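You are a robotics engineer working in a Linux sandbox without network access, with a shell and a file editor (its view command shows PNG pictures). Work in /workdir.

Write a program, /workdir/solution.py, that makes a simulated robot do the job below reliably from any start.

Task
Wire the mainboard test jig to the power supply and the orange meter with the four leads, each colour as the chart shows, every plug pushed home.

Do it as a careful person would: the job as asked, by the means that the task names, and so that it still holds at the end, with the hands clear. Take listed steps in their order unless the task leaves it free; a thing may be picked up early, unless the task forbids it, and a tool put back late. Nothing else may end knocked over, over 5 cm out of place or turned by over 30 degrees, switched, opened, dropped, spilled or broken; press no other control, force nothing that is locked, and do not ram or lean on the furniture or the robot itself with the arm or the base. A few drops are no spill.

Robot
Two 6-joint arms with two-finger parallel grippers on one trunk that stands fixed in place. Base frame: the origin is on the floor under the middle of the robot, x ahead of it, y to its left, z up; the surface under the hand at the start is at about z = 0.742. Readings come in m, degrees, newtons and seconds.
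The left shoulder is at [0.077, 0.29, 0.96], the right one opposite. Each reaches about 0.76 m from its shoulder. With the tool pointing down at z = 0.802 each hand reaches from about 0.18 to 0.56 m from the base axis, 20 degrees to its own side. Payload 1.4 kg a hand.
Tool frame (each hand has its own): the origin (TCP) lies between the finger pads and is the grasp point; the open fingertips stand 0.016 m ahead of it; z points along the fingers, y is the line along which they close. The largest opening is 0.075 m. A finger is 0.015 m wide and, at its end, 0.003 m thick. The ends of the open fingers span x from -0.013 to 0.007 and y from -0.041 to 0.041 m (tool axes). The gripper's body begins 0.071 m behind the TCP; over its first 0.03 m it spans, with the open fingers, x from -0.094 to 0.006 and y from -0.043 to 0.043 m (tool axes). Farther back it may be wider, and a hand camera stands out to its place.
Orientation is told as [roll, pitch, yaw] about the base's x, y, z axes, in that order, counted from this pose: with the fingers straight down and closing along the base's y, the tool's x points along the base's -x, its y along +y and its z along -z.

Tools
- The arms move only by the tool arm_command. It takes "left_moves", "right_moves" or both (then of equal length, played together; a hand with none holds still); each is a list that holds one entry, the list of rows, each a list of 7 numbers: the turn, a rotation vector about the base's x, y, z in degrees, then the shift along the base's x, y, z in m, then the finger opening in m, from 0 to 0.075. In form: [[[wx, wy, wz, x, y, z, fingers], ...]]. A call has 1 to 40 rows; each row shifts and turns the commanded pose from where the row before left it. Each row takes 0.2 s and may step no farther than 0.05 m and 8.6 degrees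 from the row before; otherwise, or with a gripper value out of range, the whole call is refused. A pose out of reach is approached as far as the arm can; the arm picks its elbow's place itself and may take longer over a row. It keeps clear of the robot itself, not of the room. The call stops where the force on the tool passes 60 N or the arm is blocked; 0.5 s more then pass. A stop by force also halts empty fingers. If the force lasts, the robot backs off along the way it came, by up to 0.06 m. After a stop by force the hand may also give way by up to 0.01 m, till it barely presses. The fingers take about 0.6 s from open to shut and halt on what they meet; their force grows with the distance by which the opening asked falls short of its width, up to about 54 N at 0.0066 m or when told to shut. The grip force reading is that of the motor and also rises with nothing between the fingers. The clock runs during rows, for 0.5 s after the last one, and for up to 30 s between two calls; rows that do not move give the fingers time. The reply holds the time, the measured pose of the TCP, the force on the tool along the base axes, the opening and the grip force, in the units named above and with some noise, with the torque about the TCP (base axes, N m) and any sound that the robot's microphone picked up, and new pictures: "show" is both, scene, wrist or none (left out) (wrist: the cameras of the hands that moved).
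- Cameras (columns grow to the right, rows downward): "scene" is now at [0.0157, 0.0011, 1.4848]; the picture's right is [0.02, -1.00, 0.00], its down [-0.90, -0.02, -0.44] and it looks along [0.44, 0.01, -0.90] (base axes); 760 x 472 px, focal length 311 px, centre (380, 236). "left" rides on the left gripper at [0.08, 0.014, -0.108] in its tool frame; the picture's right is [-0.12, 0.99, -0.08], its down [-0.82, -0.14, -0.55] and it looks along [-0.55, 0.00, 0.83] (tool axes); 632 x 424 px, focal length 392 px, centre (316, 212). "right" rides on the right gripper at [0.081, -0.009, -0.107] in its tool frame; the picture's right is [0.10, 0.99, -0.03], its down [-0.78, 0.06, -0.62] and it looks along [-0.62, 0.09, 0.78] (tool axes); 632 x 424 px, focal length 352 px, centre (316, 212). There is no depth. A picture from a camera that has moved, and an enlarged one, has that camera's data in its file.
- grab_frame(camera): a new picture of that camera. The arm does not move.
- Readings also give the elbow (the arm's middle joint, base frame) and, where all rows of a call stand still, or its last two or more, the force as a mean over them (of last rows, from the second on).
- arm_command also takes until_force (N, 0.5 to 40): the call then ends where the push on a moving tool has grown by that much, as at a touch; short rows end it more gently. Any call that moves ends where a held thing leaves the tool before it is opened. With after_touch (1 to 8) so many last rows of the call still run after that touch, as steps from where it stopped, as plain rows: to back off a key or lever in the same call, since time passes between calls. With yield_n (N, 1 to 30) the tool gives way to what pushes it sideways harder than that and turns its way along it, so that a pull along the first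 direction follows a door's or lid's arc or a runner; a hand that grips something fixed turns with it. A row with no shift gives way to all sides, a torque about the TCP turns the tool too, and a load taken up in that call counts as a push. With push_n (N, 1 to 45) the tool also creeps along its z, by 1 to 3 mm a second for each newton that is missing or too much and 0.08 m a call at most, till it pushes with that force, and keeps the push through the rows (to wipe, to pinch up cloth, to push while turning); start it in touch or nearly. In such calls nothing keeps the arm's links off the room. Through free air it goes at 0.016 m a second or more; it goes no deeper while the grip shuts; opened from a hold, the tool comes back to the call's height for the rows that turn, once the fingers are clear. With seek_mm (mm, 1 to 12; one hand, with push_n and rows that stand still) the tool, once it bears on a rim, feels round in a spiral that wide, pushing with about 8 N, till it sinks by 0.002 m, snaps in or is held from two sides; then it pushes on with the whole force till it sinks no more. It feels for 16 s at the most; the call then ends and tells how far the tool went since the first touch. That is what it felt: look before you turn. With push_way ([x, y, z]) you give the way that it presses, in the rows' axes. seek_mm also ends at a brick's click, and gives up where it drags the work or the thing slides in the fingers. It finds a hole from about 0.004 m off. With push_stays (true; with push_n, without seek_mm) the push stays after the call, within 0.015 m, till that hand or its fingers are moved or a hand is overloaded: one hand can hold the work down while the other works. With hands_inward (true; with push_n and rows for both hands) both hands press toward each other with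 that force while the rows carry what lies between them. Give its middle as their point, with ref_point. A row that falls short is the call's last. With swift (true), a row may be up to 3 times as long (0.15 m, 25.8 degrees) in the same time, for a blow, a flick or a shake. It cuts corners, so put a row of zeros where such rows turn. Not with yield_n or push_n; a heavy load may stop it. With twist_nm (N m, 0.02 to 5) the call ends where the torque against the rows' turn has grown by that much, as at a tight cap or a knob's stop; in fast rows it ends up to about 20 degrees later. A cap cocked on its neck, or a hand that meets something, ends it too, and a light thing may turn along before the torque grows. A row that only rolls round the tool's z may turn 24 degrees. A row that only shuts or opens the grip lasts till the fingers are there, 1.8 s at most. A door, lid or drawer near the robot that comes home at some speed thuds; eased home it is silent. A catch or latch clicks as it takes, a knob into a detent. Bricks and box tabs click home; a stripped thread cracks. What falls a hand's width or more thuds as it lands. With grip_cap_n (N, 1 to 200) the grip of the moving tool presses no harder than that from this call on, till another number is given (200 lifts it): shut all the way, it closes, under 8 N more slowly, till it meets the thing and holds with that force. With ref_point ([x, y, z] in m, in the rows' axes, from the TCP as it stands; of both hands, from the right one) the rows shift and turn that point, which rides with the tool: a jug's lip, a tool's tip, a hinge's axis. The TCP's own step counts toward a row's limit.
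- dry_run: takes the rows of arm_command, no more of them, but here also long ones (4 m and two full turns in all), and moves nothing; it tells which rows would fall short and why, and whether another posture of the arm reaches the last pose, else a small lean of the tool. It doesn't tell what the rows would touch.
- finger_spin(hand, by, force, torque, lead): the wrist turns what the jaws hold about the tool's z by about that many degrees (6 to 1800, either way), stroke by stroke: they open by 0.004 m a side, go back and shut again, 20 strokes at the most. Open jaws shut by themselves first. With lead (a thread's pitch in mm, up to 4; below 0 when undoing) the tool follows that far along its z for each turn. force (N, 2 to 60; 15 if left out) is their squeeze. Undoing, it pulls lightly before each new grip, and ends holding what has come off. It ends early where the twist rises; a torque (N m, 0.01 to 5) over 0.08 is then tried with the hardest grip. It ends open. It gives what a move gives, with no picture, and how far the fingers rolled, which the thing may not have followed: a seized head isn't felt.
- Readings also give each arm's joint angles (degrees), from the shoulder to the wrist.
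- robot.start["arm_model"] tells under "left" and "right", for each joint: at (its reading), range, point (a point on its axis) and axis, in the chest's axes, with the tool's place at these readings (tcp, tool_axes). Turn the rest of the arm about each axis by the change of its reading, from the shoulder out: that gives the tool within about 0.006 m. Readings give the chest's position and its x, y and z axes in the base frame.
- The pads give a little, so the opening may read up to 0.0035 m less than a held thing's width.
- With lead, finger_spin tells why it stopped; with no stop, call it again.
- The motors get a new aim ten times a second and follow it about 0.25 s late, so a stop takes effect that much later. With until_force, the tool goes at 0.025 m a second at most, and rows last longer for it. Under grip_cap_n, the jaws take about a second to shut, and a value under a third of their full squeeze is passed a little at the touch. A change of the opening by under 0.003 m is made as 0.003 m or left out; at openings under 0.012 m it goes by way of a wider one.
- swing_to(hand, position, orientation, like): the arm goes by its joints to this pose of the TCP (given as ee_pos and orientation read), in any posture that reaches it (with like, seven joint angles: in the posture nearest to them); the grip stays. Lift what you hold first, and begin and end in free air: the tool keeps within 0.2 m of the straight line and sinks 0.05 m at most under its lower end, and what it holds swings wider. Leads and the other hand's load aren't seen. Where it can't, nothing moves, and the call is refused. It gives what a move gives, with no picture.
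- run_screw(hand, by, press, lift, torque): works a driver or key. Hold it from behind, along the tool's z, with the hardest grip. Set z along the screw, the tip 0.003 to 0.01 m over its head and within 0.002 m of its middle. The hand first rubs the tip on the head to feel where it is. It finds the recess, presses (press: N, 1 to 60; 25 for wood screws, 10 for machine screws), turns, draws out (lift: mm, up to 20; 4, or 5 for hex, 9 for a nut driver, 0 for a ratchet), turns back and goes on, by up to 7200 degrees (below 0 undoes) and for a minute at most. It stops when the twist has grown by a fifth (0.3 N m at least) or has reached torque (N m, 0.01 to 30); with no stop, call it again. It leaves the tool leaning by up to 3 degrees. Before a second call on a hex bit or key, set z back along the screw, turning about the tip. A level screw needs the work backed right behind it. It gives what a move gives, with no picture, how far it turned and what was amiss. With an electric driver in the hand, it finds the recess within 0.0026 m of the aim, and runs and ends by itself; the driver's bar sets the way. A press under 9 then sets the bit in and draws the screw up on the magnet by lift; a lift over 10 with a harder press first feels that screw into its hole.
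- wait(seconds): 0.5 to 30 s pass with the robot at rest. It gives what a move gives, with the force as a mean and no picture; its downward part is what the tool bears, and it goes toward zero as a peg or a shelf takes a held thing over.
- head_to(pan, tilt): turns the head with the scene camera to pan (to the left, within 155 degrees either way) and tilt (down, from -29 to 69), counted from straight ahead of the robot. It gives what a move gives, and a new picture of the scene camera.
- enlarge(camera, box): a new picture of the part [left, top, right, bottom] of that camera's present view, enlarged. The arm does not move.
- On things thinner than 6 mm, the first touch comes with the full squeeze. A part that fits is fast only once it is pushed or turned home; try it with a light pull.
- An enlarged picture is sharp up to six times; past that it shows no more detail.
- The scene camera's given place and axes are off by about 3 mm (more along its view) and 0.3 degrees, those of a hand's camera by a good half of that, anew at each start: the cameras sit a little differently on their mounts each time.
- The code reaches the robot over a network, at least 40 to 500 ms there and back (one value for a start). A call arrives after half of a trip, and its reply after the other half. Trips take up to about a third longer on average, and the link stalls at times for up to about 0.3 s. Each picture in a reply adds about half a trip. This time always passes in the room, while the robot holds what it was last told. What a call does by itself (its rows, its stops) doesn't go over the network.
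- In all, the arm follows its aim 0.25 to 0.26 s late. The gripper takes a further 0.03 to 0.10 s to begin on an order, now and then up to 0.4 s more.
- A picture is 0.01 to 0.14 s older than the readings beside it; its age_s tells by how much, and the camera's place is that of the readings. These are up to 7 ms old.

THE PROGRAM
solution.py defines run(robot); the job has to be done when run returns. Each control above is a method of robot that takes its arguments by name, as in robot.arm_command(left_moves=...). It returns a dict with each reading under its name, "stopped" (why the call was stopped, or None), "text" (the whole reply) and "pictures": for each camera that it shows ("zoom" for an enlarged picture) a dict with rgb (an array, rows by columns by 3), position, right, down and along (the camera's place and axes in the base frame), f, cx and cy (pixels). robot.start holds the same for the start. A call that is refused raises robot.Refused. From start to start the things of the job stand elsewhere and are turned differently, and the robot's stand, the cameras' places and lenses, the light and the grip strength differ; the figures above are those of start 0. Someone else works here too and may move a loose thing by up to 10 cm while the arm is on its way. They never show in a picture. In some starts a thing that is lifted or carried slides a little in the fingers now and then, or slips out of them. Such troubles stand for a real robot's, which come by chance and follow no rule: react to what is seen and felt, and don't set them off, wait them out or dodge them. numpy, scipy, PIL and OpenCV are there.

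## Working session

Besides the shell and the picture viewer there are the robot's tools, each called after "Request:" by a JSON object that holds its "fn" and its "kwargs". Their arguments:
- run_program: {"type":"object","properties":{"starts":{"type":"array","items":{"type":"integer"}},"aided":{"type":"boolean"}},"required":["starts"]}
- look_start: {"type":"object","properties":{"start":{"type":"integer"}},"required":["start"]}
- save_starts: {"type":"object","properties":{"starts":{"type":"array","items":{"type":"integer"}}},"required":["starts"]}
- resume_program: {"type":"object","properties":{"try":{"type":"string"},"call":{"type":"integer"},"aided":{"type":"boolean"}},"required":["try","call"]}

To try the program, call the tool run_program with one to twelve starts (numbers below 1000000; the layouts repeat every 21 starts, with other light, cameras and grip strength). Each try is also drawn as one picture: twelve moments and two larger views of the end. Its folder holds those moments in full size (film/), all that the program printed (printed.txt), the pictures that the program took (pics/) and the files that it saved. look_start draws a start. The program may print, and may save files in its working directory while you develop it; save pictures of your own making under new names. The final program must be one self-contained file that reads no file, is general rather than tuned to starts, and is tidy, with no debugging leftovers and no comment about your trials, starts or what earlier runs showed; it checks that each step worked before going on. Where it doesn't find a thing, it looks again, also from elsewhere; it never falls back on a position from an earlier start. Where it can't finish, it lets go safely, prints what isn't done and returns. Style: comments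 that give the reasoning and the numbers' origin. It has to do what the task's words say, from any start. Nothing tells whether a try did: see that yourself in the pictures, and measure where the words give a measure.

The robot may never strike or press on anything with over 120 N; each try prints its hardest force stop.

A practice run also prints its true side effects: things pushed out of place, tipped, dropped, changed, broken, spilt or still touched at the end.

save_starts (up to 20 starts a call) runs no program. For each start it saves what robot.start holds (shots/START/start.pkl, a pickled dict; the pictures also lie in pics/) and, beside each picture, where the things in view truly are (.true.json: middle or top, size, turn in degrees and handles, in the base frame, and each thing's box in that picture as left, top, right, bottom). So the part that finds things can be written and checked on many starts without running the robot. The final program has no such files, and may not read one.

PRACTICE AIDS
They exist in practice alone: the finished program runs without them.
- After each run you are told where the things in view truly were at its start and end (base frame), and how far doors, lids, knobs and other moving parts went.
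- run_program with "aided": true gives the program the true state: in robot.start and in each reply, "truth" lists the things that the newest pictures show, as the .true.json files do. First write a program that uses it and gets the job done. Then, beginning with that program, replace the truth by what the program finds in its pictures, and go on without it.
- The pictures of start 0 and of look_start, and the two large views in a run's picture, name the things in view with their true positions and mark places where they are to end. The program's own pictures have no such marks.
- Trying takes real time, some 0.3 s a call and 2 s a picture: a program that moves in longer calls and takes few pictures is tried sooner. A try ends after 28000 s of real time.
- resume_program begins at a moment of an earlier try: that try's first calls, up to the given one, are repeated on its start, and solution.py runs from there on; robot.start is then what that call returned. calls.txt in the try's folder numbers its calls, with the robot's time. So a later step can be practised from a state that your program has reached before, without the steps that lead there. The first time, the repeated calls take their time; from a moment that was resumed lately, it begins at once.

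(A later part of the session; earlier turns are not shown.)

```bash
cd /workdir && cat mk.sh p.sh last.sh && cat src/a_geom.py src/b_kin.py
```

```text
cd /workdir; cat src/*.py dev/devlib.py dev/$1.py > solution.py; python3 -m pyflakes solution.py 2>/dev/null | head
R=$(ls -dt /workdir/runs/* | head -1); echo $R; cut -c1-${W:-250} $R/printed.txt | grep -v '^ *$'
R=$(ls -dt runs/* | head -1); echo $R; cut -c1-${W:-250} $R/printed.txt | grep -v '^ *$'; python3 mont.py ${1:-3,632,424} $(ls $R/pics/*.png | tail -n +${2:-4})
"""Wire the test jig to the power supply and the meter with four banana leads.

Lengths are in metres, forces in newtons and angles in radians unless a name says otherwise.
"""
import itertools
from collections import namedtuple

import cv2
import numpy as np
from scipy import ndimage
from scipy.optimize import least_squares, minimize
from scipy.spatial.transform import Rotation

DEG = np.pi / 180
MM = 0.001
UP = np.array([0.0, 0.0, 1.0])


class Failed(Exception):
    """A step did not work; the message says which."""


# ---------------------------------------------------------------- geometry

def norm(v):
    return np.linalg.norm(v, axis=-1)


def unit(v):
    return np.asarray(v, float) / norm(v)[..., None]


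def heading(azimuth):
    return np.stack([np.cos(azimuth), np.sin(azimuth), 0 * azimuth], -1)


def azimuth_of(v):
    return np.arctan2(v[..., 1], v[..., 0])


def wrapped(angle):
    return (angle + np.pi) % (2 * np.pi) - np.pi


def turn(axis, angle=1.0):
    """Rotation matrices about one axis; `angle` may be an array."""
    vectors = np.multiply.outer(angle, np.asarray(axis, float))
    return Rotation.from_rotvec(vectors.reshape(-1, 3)).as_matrix().reshape(vectors.shape + (3,))


def rotation_vector(matrix):
    return Rotation.from_matrix(matrix).as_rotvec()


def apply(matrix, v):
    return np.einsum('...ij,...j->...i', matrix, v)


def grid(*ranges):
    """Every combination of the given values, as one flat array for each range."""
    return [values.ravel() for values in np.meshgrid(*ranges, indexing='ij')]


class Frame:
    """An origin and three axes (the columns of `axes`)."""

    def __init__(self, origin, axes):
        self.origin, self.axes = np.asarray(origin, float), np.asarray(axes, float)

    @classmethod
    def level(cls, origin, azimuth):
        return cls(origin, turn(UP, azimuth))

    def world(self, local):
        return self.origin + np.asarray(local) @ self.axes.T

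    def local(self, world):
        return (np.asarray(world) - self.origin) @ self.axes

    def moved(self, shift):
        return Frame(self.origin + shift, self.axes)

    def inverse(self):
        return Frame(self.local(np.zeros(3)), self.axes.T)

    def __matmul__(self, inner):
        return Frame(self.world(inner.origin), self.axes @ inner.axes)


class Box:
    """The space between two corners in a frame."""

    def __init__(self, frame, low, high):
        self.frame, self.low, self.high = frame, np.asarray(low, float), np.asarray(high, float)

    def distance(self, points):
        beyond = np.abs(self.frame.local(points) - (self.low + self.high) / 2) - (self.high - self.low) / 2
        return norm(np.maximum(beyond, 0)) + np.minimum(beyond.max(-1), 0)

    def corners(self):
        return self.frame.world(list(itertools.product(*zip(self.low, self.high))))


class Patch:
    """A pixel grid on a frame's x-y plane: columns run along x, rows against y."""

    def __init__(self, frame, x_range, y_range, pitch):
        self.frame, self.pitch = frame, pitch
        self.corner = np.array([x_range[0], y_range[1]])
        self.shape = (int(np.ptp(y_range) / pitch) + 1, int(np.ptp(x_range) / pitch) + 1)

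    def world(self, pixels):
        flat = self.corner + np.asarray(pixels) * [self.pitch, -self.pitch]
        return self.frame.origin + flat @ self.frame.axes[:, :2].T

    def pixel(self, points):
        return (self.frame.local(points)[..., :2] - self.corner) / [self.pitch, -self.pitch]

    def points(self):
        return self.world(np.stack(np.meshgrid(np.arange(self.shape[1]), np.arange(self.shape[0])), -1))


def sample(image, pixels, outside=0.0):
    """Values of a one-channel image at (column, row) places."""
    return ndimage.map_coordinates(image, [pixels[..., 1], pixels[..., 0]], order=1, cval=outside)


class View:
    """A picture and the pinhole camera that took it."""

    def __init__(self, picture):
        self.rgb, self.focal = np.asarray(picture['rgb'], np.uint8), picture['f']
        # The camera data count from a pixel's corner, arrays from its middle.
        self.centre = np.array([picture['cx'], picture['cy']]) - 0.5
        self.frame = Frame(picture['position'], np.transpose([picture[k] for k in ('right', 'down', 'along')]))

    def pixel(self, points):
        local = self.frame.local(points)
        return self.centre + self.focal * local[..., :2] / np.maximum(local[..., 2:], 1e-4)

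    def ray(self, pixels):
        flat = (np.asarray(pixels) - self.centre) / self.focal
        return unit(flat @ self.frame.axes[:, :2].T + self.frame.axes[:, 2])

    def inset(self, pixels):
        """How far the pixels lie inside the picture's border."""
        return np.minimum(pixels, np.array(self.rgb.shape[1::-1]) - 1 - pixels).min(-1)


def pierce(origin, rays, plane):
    """Where rays from `origin` meet the x-y plane of the frame `plane`."""
    normal = plane.axes[:, 2]
    return origin + rays * (((plane.origin - origin) @ normal) / (rays @ normal))[..., None]


def rectify(views, patch):
    """The patch seen square on, each pixel from the sharpest view that shows it; black where none does."""
    points = patch.points()
    image, best = np.zeros(patch.shape + (3,), np.uint8), np.zeros(patch.shape)
    for view in views:
        pixels = view.pixel(points).astype(np.float32)
        inset = view.inset(pixels)
        rank = np.where(inset > 2, view.focal + inset, 0)
        better = rank > best
        image[better] = cv2.remap(view.rgb, pixels, None, cv2.INTER_LINEAR)[better]
        best = np.maximum(best, rank)
    return image


# ---------------------------------------------------------------- the arm's kinematics

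# What separates the true arm from its readings, and how large each part may be expected to be:
# zero errors of the six joints (the wrist's are the "2 to 6 degrees" of the robot's data), shift
# and tilt of the arm's foot, give of joints 2 to 5 under gravity (rad per N m), and shift of the hand.
ERROR_MEAN = np.r_[np.zeros(11), 0.001, 0.0005, 0.007, 0.014, np.zeros(3)]
ERROR_SPREAD = np.r_[[0.01] * 3, [0.05] * 3, [0.012] * 5, 0.0005, 0.001, 0.003, 0.005, [0.002] * 3]

Chain = namedtuple('Chain', 'joints axes tool tcp')


class Kinematics:
    """A yaw joint, three pitch joints, a wrist yaw and a roll; all angles are 0 with the arm straight up.

    The sizes and limits are taken from the robot's arm model. Every method takes stacks of poses."""

    def __init__(self, start, side):
        model = start['arm_model'][side]
        used = [0, 1, 3, 4, 5, 6]                   # the model's third joint is a rigid placeholder
        chest = Frame(start['chest position'], np.transpose(start['chest axes']))
        points = chest.world(model['point'])[used]
        tool = Frame(chest.world(model['tcp']), chest.axes @ np.transpose(model['tool_axes']))
        self.hand = -np.array([tool.local(points[5])[0], 0, tool.local(points[4])[2]])
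        self.foot = np.r_[points[0, :2], points[1, 2]]
        self.shoulder = norm(points[1] - self.foot)
        links = np.diff([*points[1:4], tool.world(-self.hand)], axis=0)
        self.lengths = norm(links)
        pitches = np.arctan2(links @ unit(points[1] - self.foot), links[:, 2])
        offsets = np.diff(pitches, prepend=0) - np.radians(model['at'])[used][1:4]
        self.limits = np.radians(model['range'])[used]
        self.limits[1:4] += wrapped(offsets)[:, None]
        self.limits[4] -= 90 * DEG                  # the wrist yaw reads 90 degrees when straight
        self.limits[0] = [-100 * DEG, 100 * DEG]    # the work lies in front of the robot
        self.limits[2, 0] = 12 * DEG                # keep off the singular, fully stretched elbow
        self.error = ERROR_MEAN.copy()

    def chain(self, q):
        """The arm as the motors read it."""
        q = np.asarray(q, float)
        out = heading(q[..., 0])
        across = np.cross(UP, out)
        pitches = np.cumsum(q[..., 1:4], -1)
        joints = [self.foot + 0 * out, self.foot + self.shoulder * out]
        for i, length in enumerate(self.lengths):
            pitch = pitches[..., i, None]
            joints.append(joints[-1] + length * (np.sin(pitch) * out + np.cos(pitch) * UP))
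        wrist = turn(UP, q[..., 0]) @ turn([0, 1, 0], pitches[..., 2])
        tool = wrist @ turn([1, 0, 0], q[..., 4]) @ turn(UP, q[..., 5])
        axes = [UP + 0 * out, across, across, across, wrist[..., 0], tool[..., 2]]
        return Chain(np.stack(joints + joints[-1:], -2), np.stack(axes, -2), tool, joints[-1] + tool @ self.hand)

    def angles(self, tool, tcp):
        """Inverse of `chain`. A pose out of reach gives a straight elbow, which is beyond its limit."""
        wrist = tcp - tool @ self.hand - self.foot
        yaw = azimuth_of(wrist)
        out = heading(yaw)
        pitch = np.arctan2((tool[..., 2] * out).sum(-1), tool[..., 2, 2])
        r = (wrist * out).sum(-1) - self.shoulder - self.lengths[2] * np.sin(pitch)
        h = wrist[..., 2] - self.lengths[2] * np.cos(pitch)
        upper, fore = self.lengths[:2]
        elbow = np.arccos(np.clip((r * r + h * h - upper ** 2 - fore ** 2) / (2 * upper * fore), -1, 1))
        lift = np.arctan2(r, h) - np.arctan2(fore * np.sin(elbow), upper + fore * np.cos(elbow))
        rest = np.swapaxes(turn(UP, yaw) @ turn([0, 1, 0], pitch), -1, -2) @ tool
        return np.stack([yaw, lift, elbow, wrapped(pitch - lift - elbow),
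                         np.arctan2(-rest[..., 1, 2], rest[..., 2, 2]),
                         np.arctan2(-rest[..., 0, 1], rest[..., 0, 0])], -1)

    def deviation(self, q, error):
        """True joint angles less the read ones. The masses are rough: the fitted give absorbs their scale."""
        joints, axes, tool, tcp = self.chain(q)
        masses = [(1.2, joints[..., 1:3, :].mean(-2)), (1.0, joints[..., 2:4, :].mean(-2)),
                  (0.45, joints[..., 3:5, :].mean(-2)), (1.1, tcp + tool @ [-0.035, 0, -0.105])]
        deviation = error[:6] + np.zeros(np.shape(q))
        for j in range(1, 5):
            moment = sum(9.8 * mass * np.cross(UP, centre - joints[..., j, :]) for mass, centre in masses[j - 1:])
            deviation[..., j] += error[10 + j] * (moment * axes[..., j, :]).sum(-1)
        return deviation

    def pose(self, q, error=None):
        """The true tool axes and TCP at the read angles q."""
        error = self.error if error is None else error
        _, _, tool, tcp = self.chain(q + self.deviation(q, error))
        tilt = turn([error[9], error[10], 0])
        return tilt @ tool, self.foot + error[6:9] + (tcp + tool @ error[15:] - self.foot) @ tilt.T

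    def solve(self, tool, tcp):
        """Inverse of `pose`."""
        tilt = turn([self.error[9], self.error[10], 0])
        shape = np.broadcast_shapes(np.shape(tool)[:-2], np.shape(tcp)[:-1])
        q = true = self.angles(np.broadcast_to(tilt.T @ tool, shape + (3, 3)),
                               self.foot + (tcp - tool @ self.error[15:] - self.foot - self.error[6:9]) @ tilt)
        for _ in range(3):
            q = true - self.deviation(q, self.error)
        return q

    def slack(self, q):
        """How far the nearest joint is from its limit."""
        return np.minimum(q - self.limits[:, 0], self.limits[:, 1] - q).min(-1)
```

```bash
cd /workdir && cat src/c_arm.py src/d_see.py
```

```text
# ---------------------------------------------------------------- moving an arm

class Link:
    """The robot, with its latest readings kept."""

    def __init__(self, robot):
        self.robot, self.readings = robot, robot.start

    def call(self, control, **arguments):
        try:
            reply = getattr(self.robot, control)(**arguments)
        except self.robot.Refused as refusal:
            raise Failed(f'{control} was refused: {refusal}') from refusal
        if 'left_ee_pos' in reply:
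            self.readings = reply
        return reply

    def enlarge(self, camera, whole, points, focal):
        """The camera's view `whole`, and as many enlarged views of that focal length as it takes to show the points."""
        size = np.array(whole.rgb.shape[1::-1])
        span = np.round(size / np.clip(focal / whole.focal, 1, 6))
        pixels = np.clip(whole.pixel(points).reshape(-1, 2), 0, size)
        counts = np.ceil(np.ptp(pixels, axis=0) / (0.95 * span) + 1e-6)
        views = [whole]
        for index in itertools.product(*map(np.arange, counts)):
            middle = (pixels.min(0) + pixels.max(0)) / 2 + (index - (counts - 1) / 2) * 0.95 * span
            if np.any(np.all(np.abs(pixels - middle) < span / 2, axis=1)):
                corner = np.clip(np.round(middle - span / 2), 0, size - span)
                reply = self.call('enlarge', camera=camera, box=[int(v) for v in np.r_[corner, corner + span]])
                views.append(View(reply['pictures']['zoom']))
        return views


class Arm(Kinematics):
    """One arm with its gripper and camera."""

    # Folded up above its own shoulder, where it neither hides the bench nor meets a wall.
    PARK = np.array([0, -28, 60, 88, 0, 0]) * DEG
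    WIDEST = 0.075
    # N m per rad by which a joint is held back from its aim, from the force readings under a push.
    STIFFNESS = np.array([230, 230, 230, 14, 14, 11])
    # About twice what friction holds each joint back by; the signs make the swings cancel at the fingertips.
    SWING = np.array([0.6, 0.6, -0.6, 1.4, 0.9, 0.9]) * DEG

    def __init__(self, link, side):
        super().__init__(link.robot.start, side)
        self.link, self.side = link, side
        self.aim, self.bias, self.opening = self.q, np.zeros(6), self.WIDEST
        self.mount = self.read_frame().inverse() @ View(link.robot.start['pictures'][side]).frame

    def read(self, name):
        return self.link.readings[f'{self.side}_{name}']

    def read_frame(self):
        axes = Rotation.from_euler('xyz', self.read('orientation'), degrees=True).as_matrix()
        return Frame(self.read('ee_pos'), axes @ np.diag([-1.0, 1.0, -1.0]))

    @property
    def q(self):
        """The joint angles, worked out from the pose reading, which is finer than their own."""
        frame = self.read_frame()
        return self.angles(frame.axes, frame.origin)

    def frame(self):
        """Where the tool truly is."""
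        tool, tcp = self.pose(self.q)
        return Frame(tcp, tool)

    def look(self, points=None, focal=0):
        """The hand camera's view, and enlarged ones of any given points, each with the camera's true place."""
        views = [View(self.link.call('grab_frame', camera=self.side)['pictures'][self.side])]
        camera = views[0].frame = self.frame() @ self.mount
        if points is not None:
            views = self.link.enlarge(self.side, views[0], points, focal)
        for view in views:
            view.frame = camera
        return views

    def rows(self, path):
        """Rows that lead through the joint angles in `path`, kept under the 0.05 m and 8.6 degrees a row may take."""
        rows = []
        for a, b in zip(path[:-1], path[1:]):
            for count in itertools.count(1):
                _, _, tool, tcp = self.chain(np.linspace(a, b, count + 1))
                turns = np.degrees(rotation_vector(tool[1:] @ np.swapaxes(tool[:-1], 1, 2)))
                shifts = np.diff(tcp, axis=0)
                if norm(turns).max() < 7 and norm(shifts).max() < 0.04:
                    break
            rows += np.c_[turns, shifts, np.full(count, self.opening)].tolist()
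        return rows

    def play(self, path, rest=0, **options):
        """Lead the motors' aim through `path` and let it stand for `rest` rows."""
        rows = self.rows([self.aim, *path] + [path[-1]] * rest)
        self.aim = path[-1]
        for first in range(0, len(rows), 40):
            reply = self.link.call('arm_command', **{self.side + '_moves': [rows[first:first + 40]]}, **options)
            if reply['stopped'] or 'out of reach' in reply['text']:
                self.aim = self.q
                raise Failed(f"the {self.side} arm was stopped: {reply['stopped'] or [l for l in reply['text'].split(chr(10)) if 'reach' in l]}")
        return reply

    def move(self, path, rest=0):
        """A move through free air. It counts from where the arm is, so that no error builds up in the aim."""
        self.aim = self.q
        self.play(path, rest)

    def reach(self, frame):
        return self.solve(frame.axes, frame.origin)

    def settle(self, frame):
        """Bring the tool to rest exactly at a nearby pose, and keep the bias of the aim that this takes.

        A dying swing leaves each joint in the middle of its friction and play; what remains is sag."""
        goal = self.reach(frame)
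        self.bias = self.aim - self.q
        self.play([goal + self.bias])
        for _ in range(3):
            self.play(goal + self.bias + np.outer([1, 1, -0.8, -0.8, 0.6, 0.6, -0.45, -0.45, 0.3, -0.2, 0], self.SWING))
            miss = goal - self.q
            print('   settle', np.degrees(miss).round(2), ((frame.origin - self.frame().origin) * 1e3).round(1))
            if norm(frame.origin - self.frame().origin) < 0.6 * MM and np.abs(miss).max() < 0.5 * DEG:
                break
            self.bias = self.bias + miss

    def press(self, frames, force=np.zeros(3), at=np.zeros(3), rest=1):
        """After `settle`, lead the tool through poses while it presses with `force` at the tool's point `at`.

        The joints are springs, so each is aimed beyond its pose by the torque needed over its stiffness."""
        q = np.array([self.reach(frame) for frame in frames])
        joints, axes, tool, tcp = self.chain(q)
        torques = np.cross(axes, (tcp + tool @ at)[:, None] - joints) @ force
        return self.play(q + self.bias + torques / self.STIFFNESS, rest)

    def grip(self, opening):
        self.opening = opening
        self.play([self.aim], rest=1)
        return self.read('grip_width')


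# ---------------------------------------------------------------- finding things in pictures

# Colours of the leads, as multiples of the grey mat's red, green and blue.
LEAD_COLOURS = {'red': (1.3, 0.38, 0.35), 'black': (0.31, 0.3, 0.3),
                'blue': (0.38, 0.68, 1.35), 'yellow': (1.5, 1.25, 0.24)}

Ring = namedtuple('Ring', 'point score colour')


def disc(diameter):
    return cv2.getStructuringElement(cv2.MORPH_ELLIPSE, (int(diameter) | 1,) * 2)


def opened(mask, diameter):
    return cv2.morphologyEx(np.uint8(mask), cv2.MORPH_OPEN, disc(diameter)) > 0


def grown(mask, diameter):
    return cv2.dilate(np.uint8(mask), disc(diameter)) > 0


def largest_part(mask):
    labels, count = ndimage.label(mask)
    return labels == 1 + np.argmax(np.bincount(labels.ravel())[1:]) if count else mask


def pixels_of(mask):
    return np.argwhere(mask)[:, ::-1]


def peaks(score, least, spacing):
    """Local maxima of a score image as (column, row), the highest first."""
    score = np.float32(score)
    found = pixels_of((score > least) & (score == cv2.dilate(score, disc(2 * spacing))))
    return found[np.argsort(-score[found[:, 1], found[:, 0]])]


def colour_name(rgb):
    """The nearest printed colour; black, grey and white are all 'plain'."""
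    if np.ptp(rgb) < 0.3 * (max(rgb) + 20):
        return 'plain'
    hue = cv2.cvtColor(np.float32([[rgb]]), cv2.COLOR_RGB2HSV)[0, 0, 0]
    hues = {'red': 0, 'yellow': 48, 'green': 135, 'blue': 220}
    return min(hues, key=lambda name: abs(wrapped((hue - hues[name]) * DEG)))


def find_rings(views, patch, radius):
    """Sockets and printed rings: places where the colour depends mostly on the distance from the middle."""
    image = np.float32(rectify(views, patch))
    reach = round(1.2 * radius / patch.pitch)
    distance = np.hypot(*np.mgrid[-reach - 1:reach + 2, -reach - 1:reach + 2])
    circles = np.maximum(1 - np.abs(distance - np.arange(reach + 1)[:, None, None]), 0)
    circles /= circles.sum()

    def power(kernel):
        return (cv2.filter2D(image, -1, kernel) ** 2).sum(-1) / kernel.sum()

    flat = power(circles.sum(0))
    variance = cv2.filter2D((image ** 2).sum(-1), -1, circles.sum(0)) - flat
    score = (sum(power(circle) for circle in circles) - flat) / (variance + 60)     # 60: the cameras' grain
    rings = []
    for pixel in peaks(score, 0.35, reach)[:80]:
        before, after = sample(score, pixel - np.eye(2)), sample(score, pixel + np.eye(2))
        top = score[pixel[1], pixel[0]]
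        middle = pixel + (after - before) / (2 * (2 * top - before - after) + 1e-9)     # the parabola's vertex
        band = middle + 0.76 * radius / patch.pitch * heading(np.arange(16) * np.pi / 8)[:, :2]
        rgb = [np.median(sample(image[..., channel], band)) for channel in range(3)]
        rings.append(Ring(patch.world(middle), top, colour_name(rgb)))
    return rings


def find_row(rings, offsets, colours, rightward):
    """The rings, from left to right, that stand in a row with about these offsets and have these colours."""
    points, rows = np.array([ring.point for ring in rings]), []
    for first, last in itertools.permutations(points, 2):
        if (last - first) @ rightward > 0 and abs(norm(last - first) / np.ptp(offsets) - 1) < 0.12:
            expected = first + np.outer((offsets - offsets[0]) / np.ptp(offsets), last - first)
            misses = norm(expected[:, None] - points)
            row = [rings[i] for i in misses.argmin(1)]
            if misses.min(1).max() < 3 * MM and sorted(ring.colour for ring in row) == sorted(colours):
                rows.append(row)
    return max(rows, key=lambda row: sum(ring.score for ring in row), default=None)


def misfit(image, colour, darkest, brightest):
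    """Each pixel's distance from a colour that may be lit more or less brightly."""
    colour = np.float32(colour)
    shade = np.clip((image * colour).sum(-1) / ((colour ** 2).sum(-1) + 1e-6), darkest, brightest)
    return norm(image - shade[..., None] * colour)


def lead_maps(image, mat):
    """For each lead colour, how surely (0 to 1) each pixel has it rather than another's or the background's."""
    small = cv2.medianBlur(cv2.resize(image, None, fx=0.25, fy=0.25, interpolation=cv2.INTER_AREA), 15)
    background = np.float32(cv2.resize(small, image.shape[1::-1]) / mat)
    image = np.float32(cv2.GaussianBlur(image, (0, 0), 0.6) / mat)
    misfits = {name: misfit(image, colour, 0.5, 1.3) for name, colour in LEAD_COLOURS.items()}
    misfits['background'] = np.minimum(misfit(image, background, 0.7, 1.1), misfit(image, (1, 1, 1), 0.75, 2))
    maps = {}
    for name in LEAD_COLOURS:
        others = np.min([value for other, value in misfits.items() if other != name], axis=0)
        maps[name] = np.clip(0.5 + (others - misfits[name] - 0.04) / (others + misfits[name] + 0.04), 0, 1)
    return maps


def beyond_polygon(places, corners):
    """About how far each place lies outside a convex polygon; negative inside."""
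    normals = unit((np.roll(corners, 1, axis=0) - corners)[:, ::-1] * [1, -1])
    normals *= np.where((normals * (corners - corners.mean(0))).sum(1) < 0, -1, 1)[:, None]
    return (places @ normals.T - (corners * normals).sum(1)).max(1)


def outline_weights(places, outside, blur):
    """Weights that take the mean just inside an outline less the mean just outside it."""
    weights = -outside * np.exp(-0.5 * (outside / blur) ** 2)
    weights /= np.where(weights > 0, weights[weights > 0].sum(), -weights[weights < 0].sum())
    return places[np.abs(outside) < 3 * blur], weights[np.abs(outside) < 3 * blur]


def fit_shape(image, patch, shape, points, azimuths):
    """The level pose near the given candidates at which a shape's weighted samples of the image sum highest.

    `shape` gives sample places and weights for an azimuth. Returns the score, the place and the azimuth."""
    def score(point, azimuth):
        places, weights = shape(azimuth)
        return sample(image, patch.pixel(point[..., None, :] + places @ turn(UP, azimuth)[:, :2].T)) @ weights

    scores = np.array([score(points, azimuth) for azimuth in azimuths])
    a, p = np.unravel_index(scores.argmax(), scores.shape)

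    def pose(x):
        return points[p] + [x[0] * MM, x[1] * MM, 0], azimuths[a] + x[2] * 2 * DEG

    best = minimize(lambda x: -score(*pose(x)), np.zeros(3), method='Nelder-Mead',
                    options={'initial_simplex': np.eye(4, 3), 'xatol': 0.05})
    return -best.fun, *pose(best.x)
```

```bash
cd /workdir && cat src/e_bench.py
```

```text
# ---------------------------------------------------------------- the bench

# Sizes of the equipment, measured in rectified pictures. They all vary together by a few percent,
# so each is multiplied by the scale that the length of the jig's row of sockets gives.
JIG_SOCKETS, JIG_HEIGHT = np.array([-103, -44, 44, 103]) * MM, 28 * MM
METER_SOCKETS, METER_HEIGHT = np.array([-26, 0, 26]) * MM, 32 * MM
SUPPLY_SOCKETS, SUPPLY_SOCKET_HEIGHT = np.array([-35.1, 0, 35.1]) * MM, 35 * MM
SUPPLY_SIZE, SUPPLY_RIM = np.array([112, 145, 126]) * MM, 2 * MM       # the panel stands out of the blue case by its rim
RING_RADIUS = 8.5 * MM
PLUG_WIDTH, PLUG_LENGTH, PIN_LENGTH, SLEEVE_LENGTH = 12 * MM, 29 * MM, 16 * MM, 10 * MM
LEAD_LENGTH = 0.44

# The sockets from left to right, on the bench as on the chart.
SOCKET_NAMES = ['supply -', 'supply EARTH', 'supply +', 'jig 19 V', 'jig GND', 'jig REF', 'jig TEST',
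                'meter A', 'meter COM', 'meter V']

BASE = Frame(np.zeros(3), np.eye(3))
BASE_PLATE = Box(BASE, [-0.1, -0.43, 0.75], [0.16, 0.43, 0.87])      # the robot's, on which both arms stand

Socket = namedtuple('Socket', 'panel colour')       # the panel's origin is the hole, its z points out of it
Plug = namedtuple('Plug', 'colour middle azimuth score')    # the body's middle and the pin's heading


class Bench:
    """What the scene camera has found.

    `frame` lies on the bench top under the middle of the jig's sockets: x runs along them to the
    right, y toward the wall."""

    def __init__(self, link):
        self.link = link
        self.height = 0.742         # good to about 0.01 m; calibrating an arm measures it
        self.sockets, self.wired, self.plugs = {}, {}, []

    def photograph(self, points, focal=1150, pan=0):
        """Views that show the points; a focal length of 1150 px resolves 0.75 mm on the bench."""
        whole = View(self.link.call('head_to', pan=pan, tilt=58)['pictures']['scene'])
        return self.link.enlarge('scene', whole, points, focal)

    def find_fixtures(self, views):
        """Locate the jig and the meter, which are screwed down, and the chart behind the jig."""
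        ahead = Frame.level([0, 0, self.height + JIG_HEIGHT], -90 * DEG)
        rings = find_rings(views, Patch(ahead, (-0.6, 0.6), (0.2, 0.8), 0.8 * MM), RING_RADIUS)
        jig = find_row(rings, JIG_SOCKETS, ['red', 'plain', 'blue', 'yellow'], ahead.axes[:, 0])
        meter = find_row(rings, METER_SOCKETS, ['plain', 'plain', 'red'], ahead.axes[:, 0])
        if not (jig and meter):
            raise Failed('the sockets of the jig and the meter were not found')
        self.eye = views[0].frame.origin
        row = jig[-1].point - jig[0].point
        self.scale = norm(row) / np.ptp(JIG_SOCKETS)
        for name, ring in zip(SOCKET_NAMES[3:], jig + meter):
            top = self.height + self.scale * (JIG_HEIGHT if 'jig' in name else METER_HEIGHT)
            point = pierce(self.eye, ring.point - self.eye, Frame.level(top * UP, 0))
            self.sockets[name] = Socket(Frame.level(point, azimuth_of(row)), ring.colour)
        middle = np.mean([self.sockets[name].panel.origin for name in SOCKET_NAMES[3:7]], axis=0)
        self.frame = Frame.level(np.r_[middle[:2], self.height], azimuth_of(row))
        # The chart, 0.42 m wide, leans against the wall by about 7 degrees.
        leaning = Frame(self.frame.world([0, 0.126, 0]), self.frame.axes @ turn([1, 0, 0], 82.5 * DEG))
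        self.chart = Patch(leaning, (-0.21, 0.21), (0.05, 0.34), 0.7 * MM)

    def plane(self, height):
        return Frame(self.frame.world(height * UP), self.frame.axes)

    def read_chart(self, views):
        """The two sockets for each lead colour: the chart's rings that have a line of that colour below them."""
        rings = find_rings(views, self.chart, 9.5 * MM)
        level = np.median([ring.point[2] for ring in rings[:len(SOCKET_NAMES)]] or [0])
        rings = [ring for ring in rings if abs(ring.point[2] - level) < 5 * MM and ring.score > 0.6]
        rings.sort(key=lambda ring: self.frame.local(ring.point)[0])
        if [ring.colour for ring in rings[3:]] != [self.sockets[name].colour for name in SOCKET_NAMES[3:]]:
            raise Failed("the chart's rings do not match the sockets")
        self.supply_colours = [ring.colour for ring in rings[:3]]
        image = cv2.medianBlur(rectify(views, self.chart), 3)
        paper = np.median(image)
        wiring = {colour: [] for colour in LEAD_COLOURS}
        for name, ring in zip(SOCKET_NAMES, rings):
            column, row = np.round(self.chart.pixel(ring.point) + [0, 35 * MM / self.chart.pitch]).astype(int)
            colour = 'black' if image[row, column].max() < 0.45 * paper else colour_name(image[row, column] * 1.0)
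            wiring.get(colour, []).append(name)
        if any(len(names) != 2 for names in wiring.values()):
            raise Failed('the chart does not show two ends for each lead')
        return wiring

    def find_supply(self, views):
        """Fit the outline of the supply's blue case. `supply` lies under the middle of its front panel, y into the case."""
        width, depth, height = self.scale * SUPPLY_SIZE
        patch = Patch(self.plane(height / 2), (-0.6, 0.05), (-0.28, 0.26), MM)
        image = np.float32(cv2.GaussianBlur(rectify(views, patch), (0, 0), 1) / self.mat)
        # Hue is used because shade changes it little: 0 for the mat, 0.2 for the case, 0.55 for lead and mainboard.
        blueness = (image[..., 2] - image[..., 0]) / (image[..., 2] + image[..., 0] + 0.05)
        blueness[(blueness > 0.36) | (image[..., 0] > 0.8)] = 0
        case = largest_part(opened(blueness > 0.09, 21))
        if not case.any():
            raise Failed('the supply was not found')
        likeness = np.clip(2 * blueness / np.median(blueness[case]) - 0.5, 0, 1)
        corners = Box(BASE, [-width / 2, SUPPLY_RIM - depth / 2, -height / 2],
                      [width / 2, depth / 2 - SUPPLY_RIM, height / 2]).corners()
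        top, walls = [1, 3, 7, 5], [[0, 1, 3, 2], [4, 5, 7, 6], [2, 3, 7, 6]]      # left, right and back

        def shape(azimuth):
            eye = Frame.level(middle, azimuth).local(self.eye)
            outline = pierce(eye, corners - eye, BASE)[:, :2]
            places = np.transpose(grid(*[np.arange(-0.16, 0.16, 0.7 * blur)] * 2))
            outside = beyond_polygon(places, outline[top])
            for wall in walls:
                centre, beyond = corners[wall].mean(0), beyond_polygon(places, outline[wall])
                facing = unit(centre) @ unit(eye - centre)
                # Walls help the rough search only, and not at a grazing angle, where they mirror the room.
                if facing > 0.3 and blur > 5 * MM:
                    outside = np.minimum(outside, beyond)
                elif facing > 0:
                    outside[beyond < 0] = 1
            return outline_weights(places, outside, blur)

        middle = patch.world(pixels_of(case).mean(0))
        azimuths = azimuth_of(self.frame.axes[:, 0]) + np.arange(-100, 101, 5) * DEG
        for blur in (10 * MM, 5 * MM, 3 * MM):
            near = middle + np.transpose(grid(*[np.arange(-6, 7) * blur] * 2, [0]))
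            score, middle, *azimuths = fit_shape(likeness, patch, shape, near, azimuths)
        self.sscore = score
        if score < 0.5:
            raise Failed("the supply's outline was not found")
        self.supply = Frame.level(middle, azimuths[0]) @ Frame.level([0, -depth / 2, -height / 2], 0)
        for name, offset, colour in zip(SOCKET_NAMES, SUPPLY_SOCKETS, self.supply_colours):
            hole = self.supply.world(self.scale * np.array([offset, 0, SUPPLY_SOCKET_HEIGHT]))
            self.sockets[name] = Socket(Frame(hole, self.supply.axes @ turn([1, 0, 0], 90 * DEG)), colour)

    def devices(self):
        """Boxes round the three devices, their knobs and the plugs that are in."""
        meter = Frame(np.r_[self.sockets['meter COM'].panel.origin[:2], self.height], self.frame.axes)
        width, depth, height = SUPPLY_SIZE / MM
        boxes = [(self.frame, [-150, -31, 0], [150, 100, JIG_HEIGHT / MM]),
                 (self.frame, [-110, 30, 0], [115, 104, 42]),                   # the mainboard
                 (self.frame, [-166, 30, 0], [166, 60, 6]),                     # the mounting tabs
                 (meter, [-47, -25, 0], [47, 130, METER_HEIGHT / MM]),
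                 (meter, [-22, 28, 0], [22, 74, 48]),                           # the range dial
                 (meter, [-68, 40, 0], [68, 70, 6]),
                 (self.supply, [-width / 2, 0, 0], [width / 2, depth, height]),
                 (self.supply, [-34, -10, 66], [34, 0, 81])]                    # the knobs
        boxes += [(self.sockets[name].panel, [-7, -7, 0], [7, 7, 40]) for name in self.wired]
        return [Box(frame, np.multiply(low, self.scale * MM), np.multiply(high, self.scale * MM))
                for frame, low, high in boxes]

    def open_ground(self, patch, eye):
        """Mask of where the bench top is not hidden from `eye` by a device or the robot's base plate."""
        mask = np.uint8(np.abs(self.frame.local(patch.points())[..., 1] + 0.07) < 0.2)
        for box in self.devices() + [BASE_PLATE]:
            corners = box.corners()
            corners[:, 2] = np.minimum(corners[:, 2], eye[2] - 0.03)
            outline = patch.pixel(pierce(eye, corners - eye, patch.frame))
            cv2.fillConvexPoly(mask, cv2.convexHull(np.int32(np.round(outline))), 0)
        return mask

    def find_plugs(self, colour, likeness, patch, eye):
        """The plugs that show in one colour's map, the clearest first."""
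        half_length, half_width, sleeve = self.scale * np.array([PLUG_LENGTH / 2, PLUG_WIDTH / 2, SLEEVE_LENGTH])
        places = np.transpose(grid(np.linspace(-1, 1, 41) * (half_length + sleeve), np.linspace(-13, 13, 23) * MM))
        thickness = cv2.GaussianBlur(likeness, (0, 0), 5 * MM / patch.pitch)
        plugs = []
        for pixel in peaks(thickness, 0.45, 15 * MM / patch.pitch)[:12]:
            near = patch.world(pixel)

            def shape(azimuth):
                # Seen at a slant, the body's sides widen its outline.
                slant = np.abs(Frame.level(eye, azimuth).local(near)[:2]) / (eye[2] - near[2])
                body = (np.abs(places) - [half_length, half_width] - 0.6 * half_width * slant).max(1)
                tail = np.maximum(places[:, 0], np.abs(places[:, 1]) - half_width / 2)
                return outline_weights(places, np.minimum(body, tail), 2.5 * MM)

            around = near + np.transpose(grid(*[np.arange(-6, 7, 3) * MM] * 2, [0]))
            fits = [fit_shape(likeness, patch, shape, around, np.arange(0, 360, 10) * DEG)]
            fits.append(fit_shape(likeness, patch, shape, around, [fits[0][2] + np.pi]))
            score, middle, azimuth = max(fits, key=lambda fit: fit[0])
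            plugs.append(Plug(colour, middle, azimuth, score))
        return [plug for plug in sorted(plugs, key=lambda plug: -plug.score) if plug.score > 0.6 and
                not any(other.score > plug.score and norm(other.middle - plug.middle) < 10 * MM for other in plugs)]

    def ground(self):
        """The part of the bench where leads may lie, at the height of a lying plug's axis."""
        return Patch(self.plane(self.scale * PLUG_WIDTH / 2), (-0.54, 0.52), (-0.28, 0.14), 0.8 * MM)

    def survey(self, views):
        """Locate everything that is loose."""
        self.views, patch = views, self.ground()
        self.mat = np.median(rectify(views, Patch(self.frame, (-0.3, 0.3), (-0.2, -0.06), 3 * MM)), axis=(0, 1))
        self.find_supply(views)
        ground = self.open_ground(patch, self.eye)
        self.maps = {colour: ground * likeness for colour, likeness in lead_maps(rectify(views, patch), self.mat).items()}
        self.plugs = []
        for colour, likeness in self.maps.items():
            self.plugs += self.find_plugs(colour, likeness, patch, self.eye)[:2 - list(self.wired.values()).count(colour)]
```

```bash
cd /workdir && cat src/f_plan.py src/g_calib.py
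```

```text
# ---------------------------------------------------------------- keeping clear

def hand_shape(opening):
    """Spheres (tool frame) that cover the gripper, measured from its outline in pictures.

    Their radii include a margin that grows away from the fingertips, as the effect of a wrong lean does."""
    depths = np.array([16, 10, 3, -4, -12, -20, -28, -36, -43, -50]) * MM
    heels = np.interp(-depths, np.array([-16, 33.5, 43.5, 49]) * MM, np.array([-5.5, -54.5, -74.5, -94]) * MM)
    thicknesses = np.interp(-depths, np.array([-16, 3, 20, 35, 50]) * MM, np.array([3, 7, 13, 20, 28]) * MM)
    spheres = [(x, side * (opening / 2 + thickness), z, 0)
               for z, heel, thickness in zip(depths, heels, thicknesses)
               for x in np.linspace(heel, 6 * MM, 2 + int(-heel / 0.016)) for side in (-1, 1)]
    spheres += zip(*grid(np.linspace(-0.094, 0.006, 4), np.linspace(-0.045, 0.045, 4), [-0.055, -0.085], [0]))
    spheres += [(-0.044, 0, z, 0.028) for z in (-0.11, -0.14)]                          # motors
    spheres += [(0.02, 0, -0.122, 0.002), (0.055, 0, -0.122, 0.002), (0.087, 0, -0.12, 0.008)]    # camera and stalk
    spheres = np.array(spheres)
    return spheres[:, :3], spheres[:, 3] + 0.06 * norm(spheres[:, :3] - [0, 0, 0.016])


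class Pilot:
    """Finds and takes ways for one arm that touch nothing, while the other arm is parked."""

    def __init__(self, arm, bench):
        self.arm, self.bench = arm, bench
        self.random = np.random.default_rng(0)

    def obstacles(self):
        frame, foot = self.bench.frame, self.arm.foot
        return self.bench.devices() + [
            Box(frame, [-2, -2, -1], [2, 2, 0]),                    # bench top
            Box(frame, [-2, 0.165, 0], [2, 2, 2]),                  # back wall
            Box(frame, [-2, -2, 0], [-0.6, 2, 2]),                  # side wall with the door and its lever
            Box(frame, [-2, -0.02, 0.56], [2, 2, 2]),               # shelves
            Box(self.bench.chart.frame, [-0.215, 0, -0.1], [0.215, 0.35, 0.005]),
            BASE_PLATE,
            Box(BASE, [-0.2, -0.07, 0], [0.02, 0.07, 2]),           # mast and head
            Box(Frame.level(foot, 0), [-0.06, -0.06, -0.2], [0.07, 0.06, 0.05]),                # own shoulder
            Box(Frame.level(foot * [1, -1, 1], 0), [-0.2, -0.08, -0.2], [0.22, 0.08, 0.5])]     # the parked arm

    def clearance(self, q, opening, load=()):
        """For each row of joint angles, the gap between the obstacles and the arm with its load (tool frame)."""
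        centres, radii = hand_shape(opening)
        centres = np.vstack([centres, *load])
        tool, tcp = self.arm.pose(q)
        joints = self.arm.chain(q).joints
        limb = [*np.linspace(joints[:, 2], joints[:, 3], 6), joints[:, 4]]
        points = np.concatenate([tcp[:, None] + centres @ np.swapaxes(tool, 1, 2), np.stack(limb, 1)], 1)
        radii = np.r_[radii, [3 * MM] * len(load), [0.045] * len(limb)]
        return np.min([(box.distance(points) - radii).min(1) for box in self.obstacles()], axis=0)

    def room(self, q, opening, load=()):
        """Like `clearance`, but -1 for poses within 3 degrees of a joint's limit."""
        room, reached = np.full(len(q), -1.0), self.arm.slack(q) > 3 * DEG
        if reached.any():
            room[reached] = self.clearance(q[reached], opening, load)
        return room

    def leg(self, start, end):
        """Joint angles on which the TCP goes straight while the tool turns as the joints would turn it."""
        _, _, tool, tcp = self.arm.chain(np.linspace(start, end, 3 + int(np.abs(end - start).max() / (4 * DEG))))
        return self.arm.angles(tool, np.linspace(tcp[0], tcp[-1], len(tcp)))[1:]

    def go(self, goal, load=(), margin=0.02):
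        """Go straight if that is free, else by way of a point that is sought ever farther from the middle."""
        arm, trouble = self.arm, Failed(f'no free way was found for the {self.arm.side} arm')
        for attempt, spread in enumerate(np.linspace(0, 1, 150)):
            start = arm.q
            ends = np.array([start, goal])
            middle = arm.chain(ends).tcp.mean(0) + spread * self.random.normal([0, 0, 0.1], [0.12, 0.12, 0.06])
            via = arm.angles(arm.chain(ends.mean(0) + spread * self.random.normal(0, 0.4, 6)).tool, middle)
            path = np.vstack([self.leg(start, via), self.leg(via, goal)])
            if (np.abs(np.diff(path, axis=0)).max() < 12 * DEG and
                    arm.slack(path).min() > min(0, arm.slack(start) - DEG) and
                    self.clearance(path, arm.opening, load).min() >
                    min(margin, self.clearance(ends, arm.opening, load).min() - MM)):
                return arm.move(path, rest=1)
        raise trouble


# ---------------------------------------------------------------- calibration

def calibrate_mount(arm):
    """Shift the hand camera's place so that it sees the open fingertips, dark against the wall, where they are."""
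    tool = arm.frame()
    # A tip's rounded end lies 1.6 mm outside the pad's face.
    tips = tool.world([[5 * MM, side * (arm.read('grip_width') / 2 + 1.6 * MM), 16 * MM] for side in (-1, 1)])
    rays = []
    for tip in tips:
        view = arm.look(tip, 1200)[-1]
        grey = cv2.GaussianBlur(cv2.cvtColor(view.rgb, cv2.COLOR_RGB2GRAY), (0, 0), 1)
        per_mm = view.focal * MM / norm(tip - view.frame.origin)
        near = pixels_of(np.ones_like(grey))
        near = near[norm(near - view.pixel(tip)) < 8 * per_mm]
        shades = grey[near[:, 1], near[:, 0]]
        finger = near[shades <= (np.percentile(shades, 1) + np.median(shades)) / 2]
        from_end = finger @ unit(view.pixel(tip - MM * tool.axes[:, 0]) - view.pixel(tip))
        rays.append(view.ray(finger[from_end < from_end.min() + 1.2 * per_mm].mean(0)))
    shift = least_squares(lambda x: np.cross((tips - view.frame.origin) / MM - x, rays).ravel(), np.zeros(3)).x * MM
    print('mount', shift @ tool.axes * 1e3)
    if norm(shift) < 12 * MM:       # more than that is no mounting error but something dark behind the fingers
        arm.mount = Frame(arm.mount.origin + shift @ tool.axes, arm.mount.axes)


def features(views, patch):
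    """SIFT features of a flat surface seen square on: their places, angles and descriptors."""
    grey = cv2.cvtColor(rectify(views, patch), cv2.COLOR_RGB2GRAY)
    keys, descriptors = cv2.SIFT_create(contrastThreshold=0.02).detectAndCompute(grey, None)
    return patch.world(np.reshape([key.pt for key in keys], (-1, 2))), [key.angle * DEG for key in keys], descriptors


def match(view, patch, reference):
    """Pixels of `view` that show the reference features of a patch, and those features' places."""
    margin = np.array([-0.04, 0.04])        # an uncalibrated hand camera is off by up to this much
    low, high = patch.frame.local(patch.world([[0, patch.shape[0]], [patch.shape[1], 0]]))
    points, angles, descriptors = features([view], Patch(patch.frame, [low[0], high[0]] + margin,
                                                         [low[1], high[1]] + margin, patch.pitch))
    places, known_angles, known = reference
    if min(len(points), len(places)) > 10:
        pairs = [(a.queryIdx, a.trainIdx) for a, b in cv2.BFMatcher().knnMatch(descriptors, known, 2)
                 if a.distance < 0.85 * b.distance and
                 abs(wrapped(angles[a.queryIdx] - known_angles[a.trainIdx])) < 25 * DEG]
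        if len(pairs) > 10:
            seen, meant = np.transpose(pairs)
            _, agree = cv2.findHomography(patch.pixel(points[seen]), patch.pixel(places[meant]), cv2.RANSAC, 3)
            agree = agree[:, 0] > 0
            if agree.sum() > 10:
                return view.pixel(points[seen[agree]]), places[meant[agree]]
    return np.zeros((0, 2)), np.zeros((0, 3))


def viewpoints(pilot, count=14):
    """Poses, as unlike each other as can be found, from which the hand camera has the jig or the meter in view."""
    arm, bench, random = pilot.arm, pilot.bench, pilot.random
    sockets = [bench.sockets[name].panel for name in SOCKET_NAMES[3:]]
    targets = random.choice([panel.world([0, 0.06, 0]) for panel in sockets], 4000)
    pitch, yaw, roll = random.uniform([110, -30, -100], [210, 30, 100], (len(targets), 3)).T * DEG
    tool = arm.chain(np.c_[azimuth_of(targets - arm.foot), pitch, np.zeros((len(targets), 2)), yaw, roll]).tool
    # The fingers fill the picture's lower half, so the target is put 25 degrees off the tool's axis.
    sight = arm.mount.origin + np.outer(random.uniform(0.2, 0.28, len(targets)), turn([0, 1, 0], -25 * DEG) @ UP)
    q = arm.solve(tool, targets - apply(tool, sight))
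    q = q[pilot.room(q, arm.WIDEST) > 0.035]
    chosen = [arm.PARK]
    for _ in range(count):
        chosen.append(q[norm(q[:, None] - chosen).min(1).argmax()])
    return sorted(chosen[1:], key=lambda pose: pose[5])


def calibrate(pilots, bench):
    """Fit both arms' errors and the bench's height so that all cameras agree on the flat, printed surfaces."""
    scale, meter = bench.scale, bench.sockets['meter COM'].panel
    surfaces = [Patch(bench.plane(scale * JIG_HEIGHT), (-0.135, 0.135), (-0.028, 0.014), 0.5 * MM),
                Patch(meter, (-0.035, 0.035), (-0.012, 0.118), 0.5 * MM),
                Patch(bench.plane(scale * 35 * MM), (-0.105, 0.105), (0.03, 0.1), 0.5 * MM),     # the mainboard
                bench.chart]
    references = [features(bench.views, patch) for patch in surfaces]
    shots = []
    for index, pilot in enumerate(pilots):
        for goal in viewpoints(pilot):
            pilot.go(goal, margin=0.035)
            view = pilot.arm.look()[0]
            pixels, places = zip(*[match(view, *surface) for surface in zip(surfaces, references)])
            surface = np.repeat(range(len(surfaces)), [len(found) for found in pixels])
            shots.append((index, pilot.arm.q, view, np.vstack(pixels), np.vstack(places), surface))
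        pilot.go(pilot.arm.PARK, margin=0.035)
    fit_errors([pilot.arm for pilot in pilots], bench, shots)


def fit_errors(arms, bench, shots):
    """Each feature lies on its ray from the scene camera. The unknowns are the arms' errors and how far along the rays the
    surfaces lie: all of them together, each of the meter, the mainboard and the chart, and the chart's two slopes."""
    spread = np.r_[ERROR_SPREAD, ERROR_SPREAD, 0.012, 0.003, 0.003, 0.02, 0.02, 0.05]

    def unpack(x):
        x = x * spread
        return ERROR_MEAN + x[:-6].reshape(2, -1), x[-6:]

    def misses(x):
        errors, (stretch, *own, sideways, upward) = unpack(x)
        poses = [arm.pose(np.array([shot[1] for shot in shots]), error) for arm, error in zip(arms, errors)]
        result = []
        for i, (index, _, view, pixels, places, surface) in enumerate(shots):
            slopes = (surface == 3) * (bench.chart.frame.local(places)[:, :2] @ [sideways, upward] - 0.2 * upward)
            places = places + (places - bench.eye) * (stretch + np.r_[0, own][surface] + slopes)[:, None]
            view.frame = Frame(poses[index][1][i], poses[index][0][i]) @ arms[index].mount
            result.append(view.pixel(places) - pixels)
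        return np.vstack(result)

    # The model holds to about a pixel, so a picture counts as 10 such measurements at most.
    share = np.concatenate([np.full(len(shot[3]), 10 / (len(shot[3]) + 20)) for shot in shots])
    x = np.zeros(len(spread))
    for tolerance in (50, 8, 3):
        weights = np.sqrt(share / (1 + (norm(misses(x)) / tolerance) ** 2))[:, None]
        x = least_squares(lambda x: np.r_[(weights * misses(x)).ravel(), x], x, method='lm', ftol=1e-4).x
    errors, (stretch, *rest) = unpack(x)
    print('cal', np.median(norm(misses(x))), stretch, np.array(rest), np.round(x, 1))
    for arm, error in zip(arms, errors):
        arm.error = error
    bench.height += stretch * (bench.height - bench.eye[2])
```

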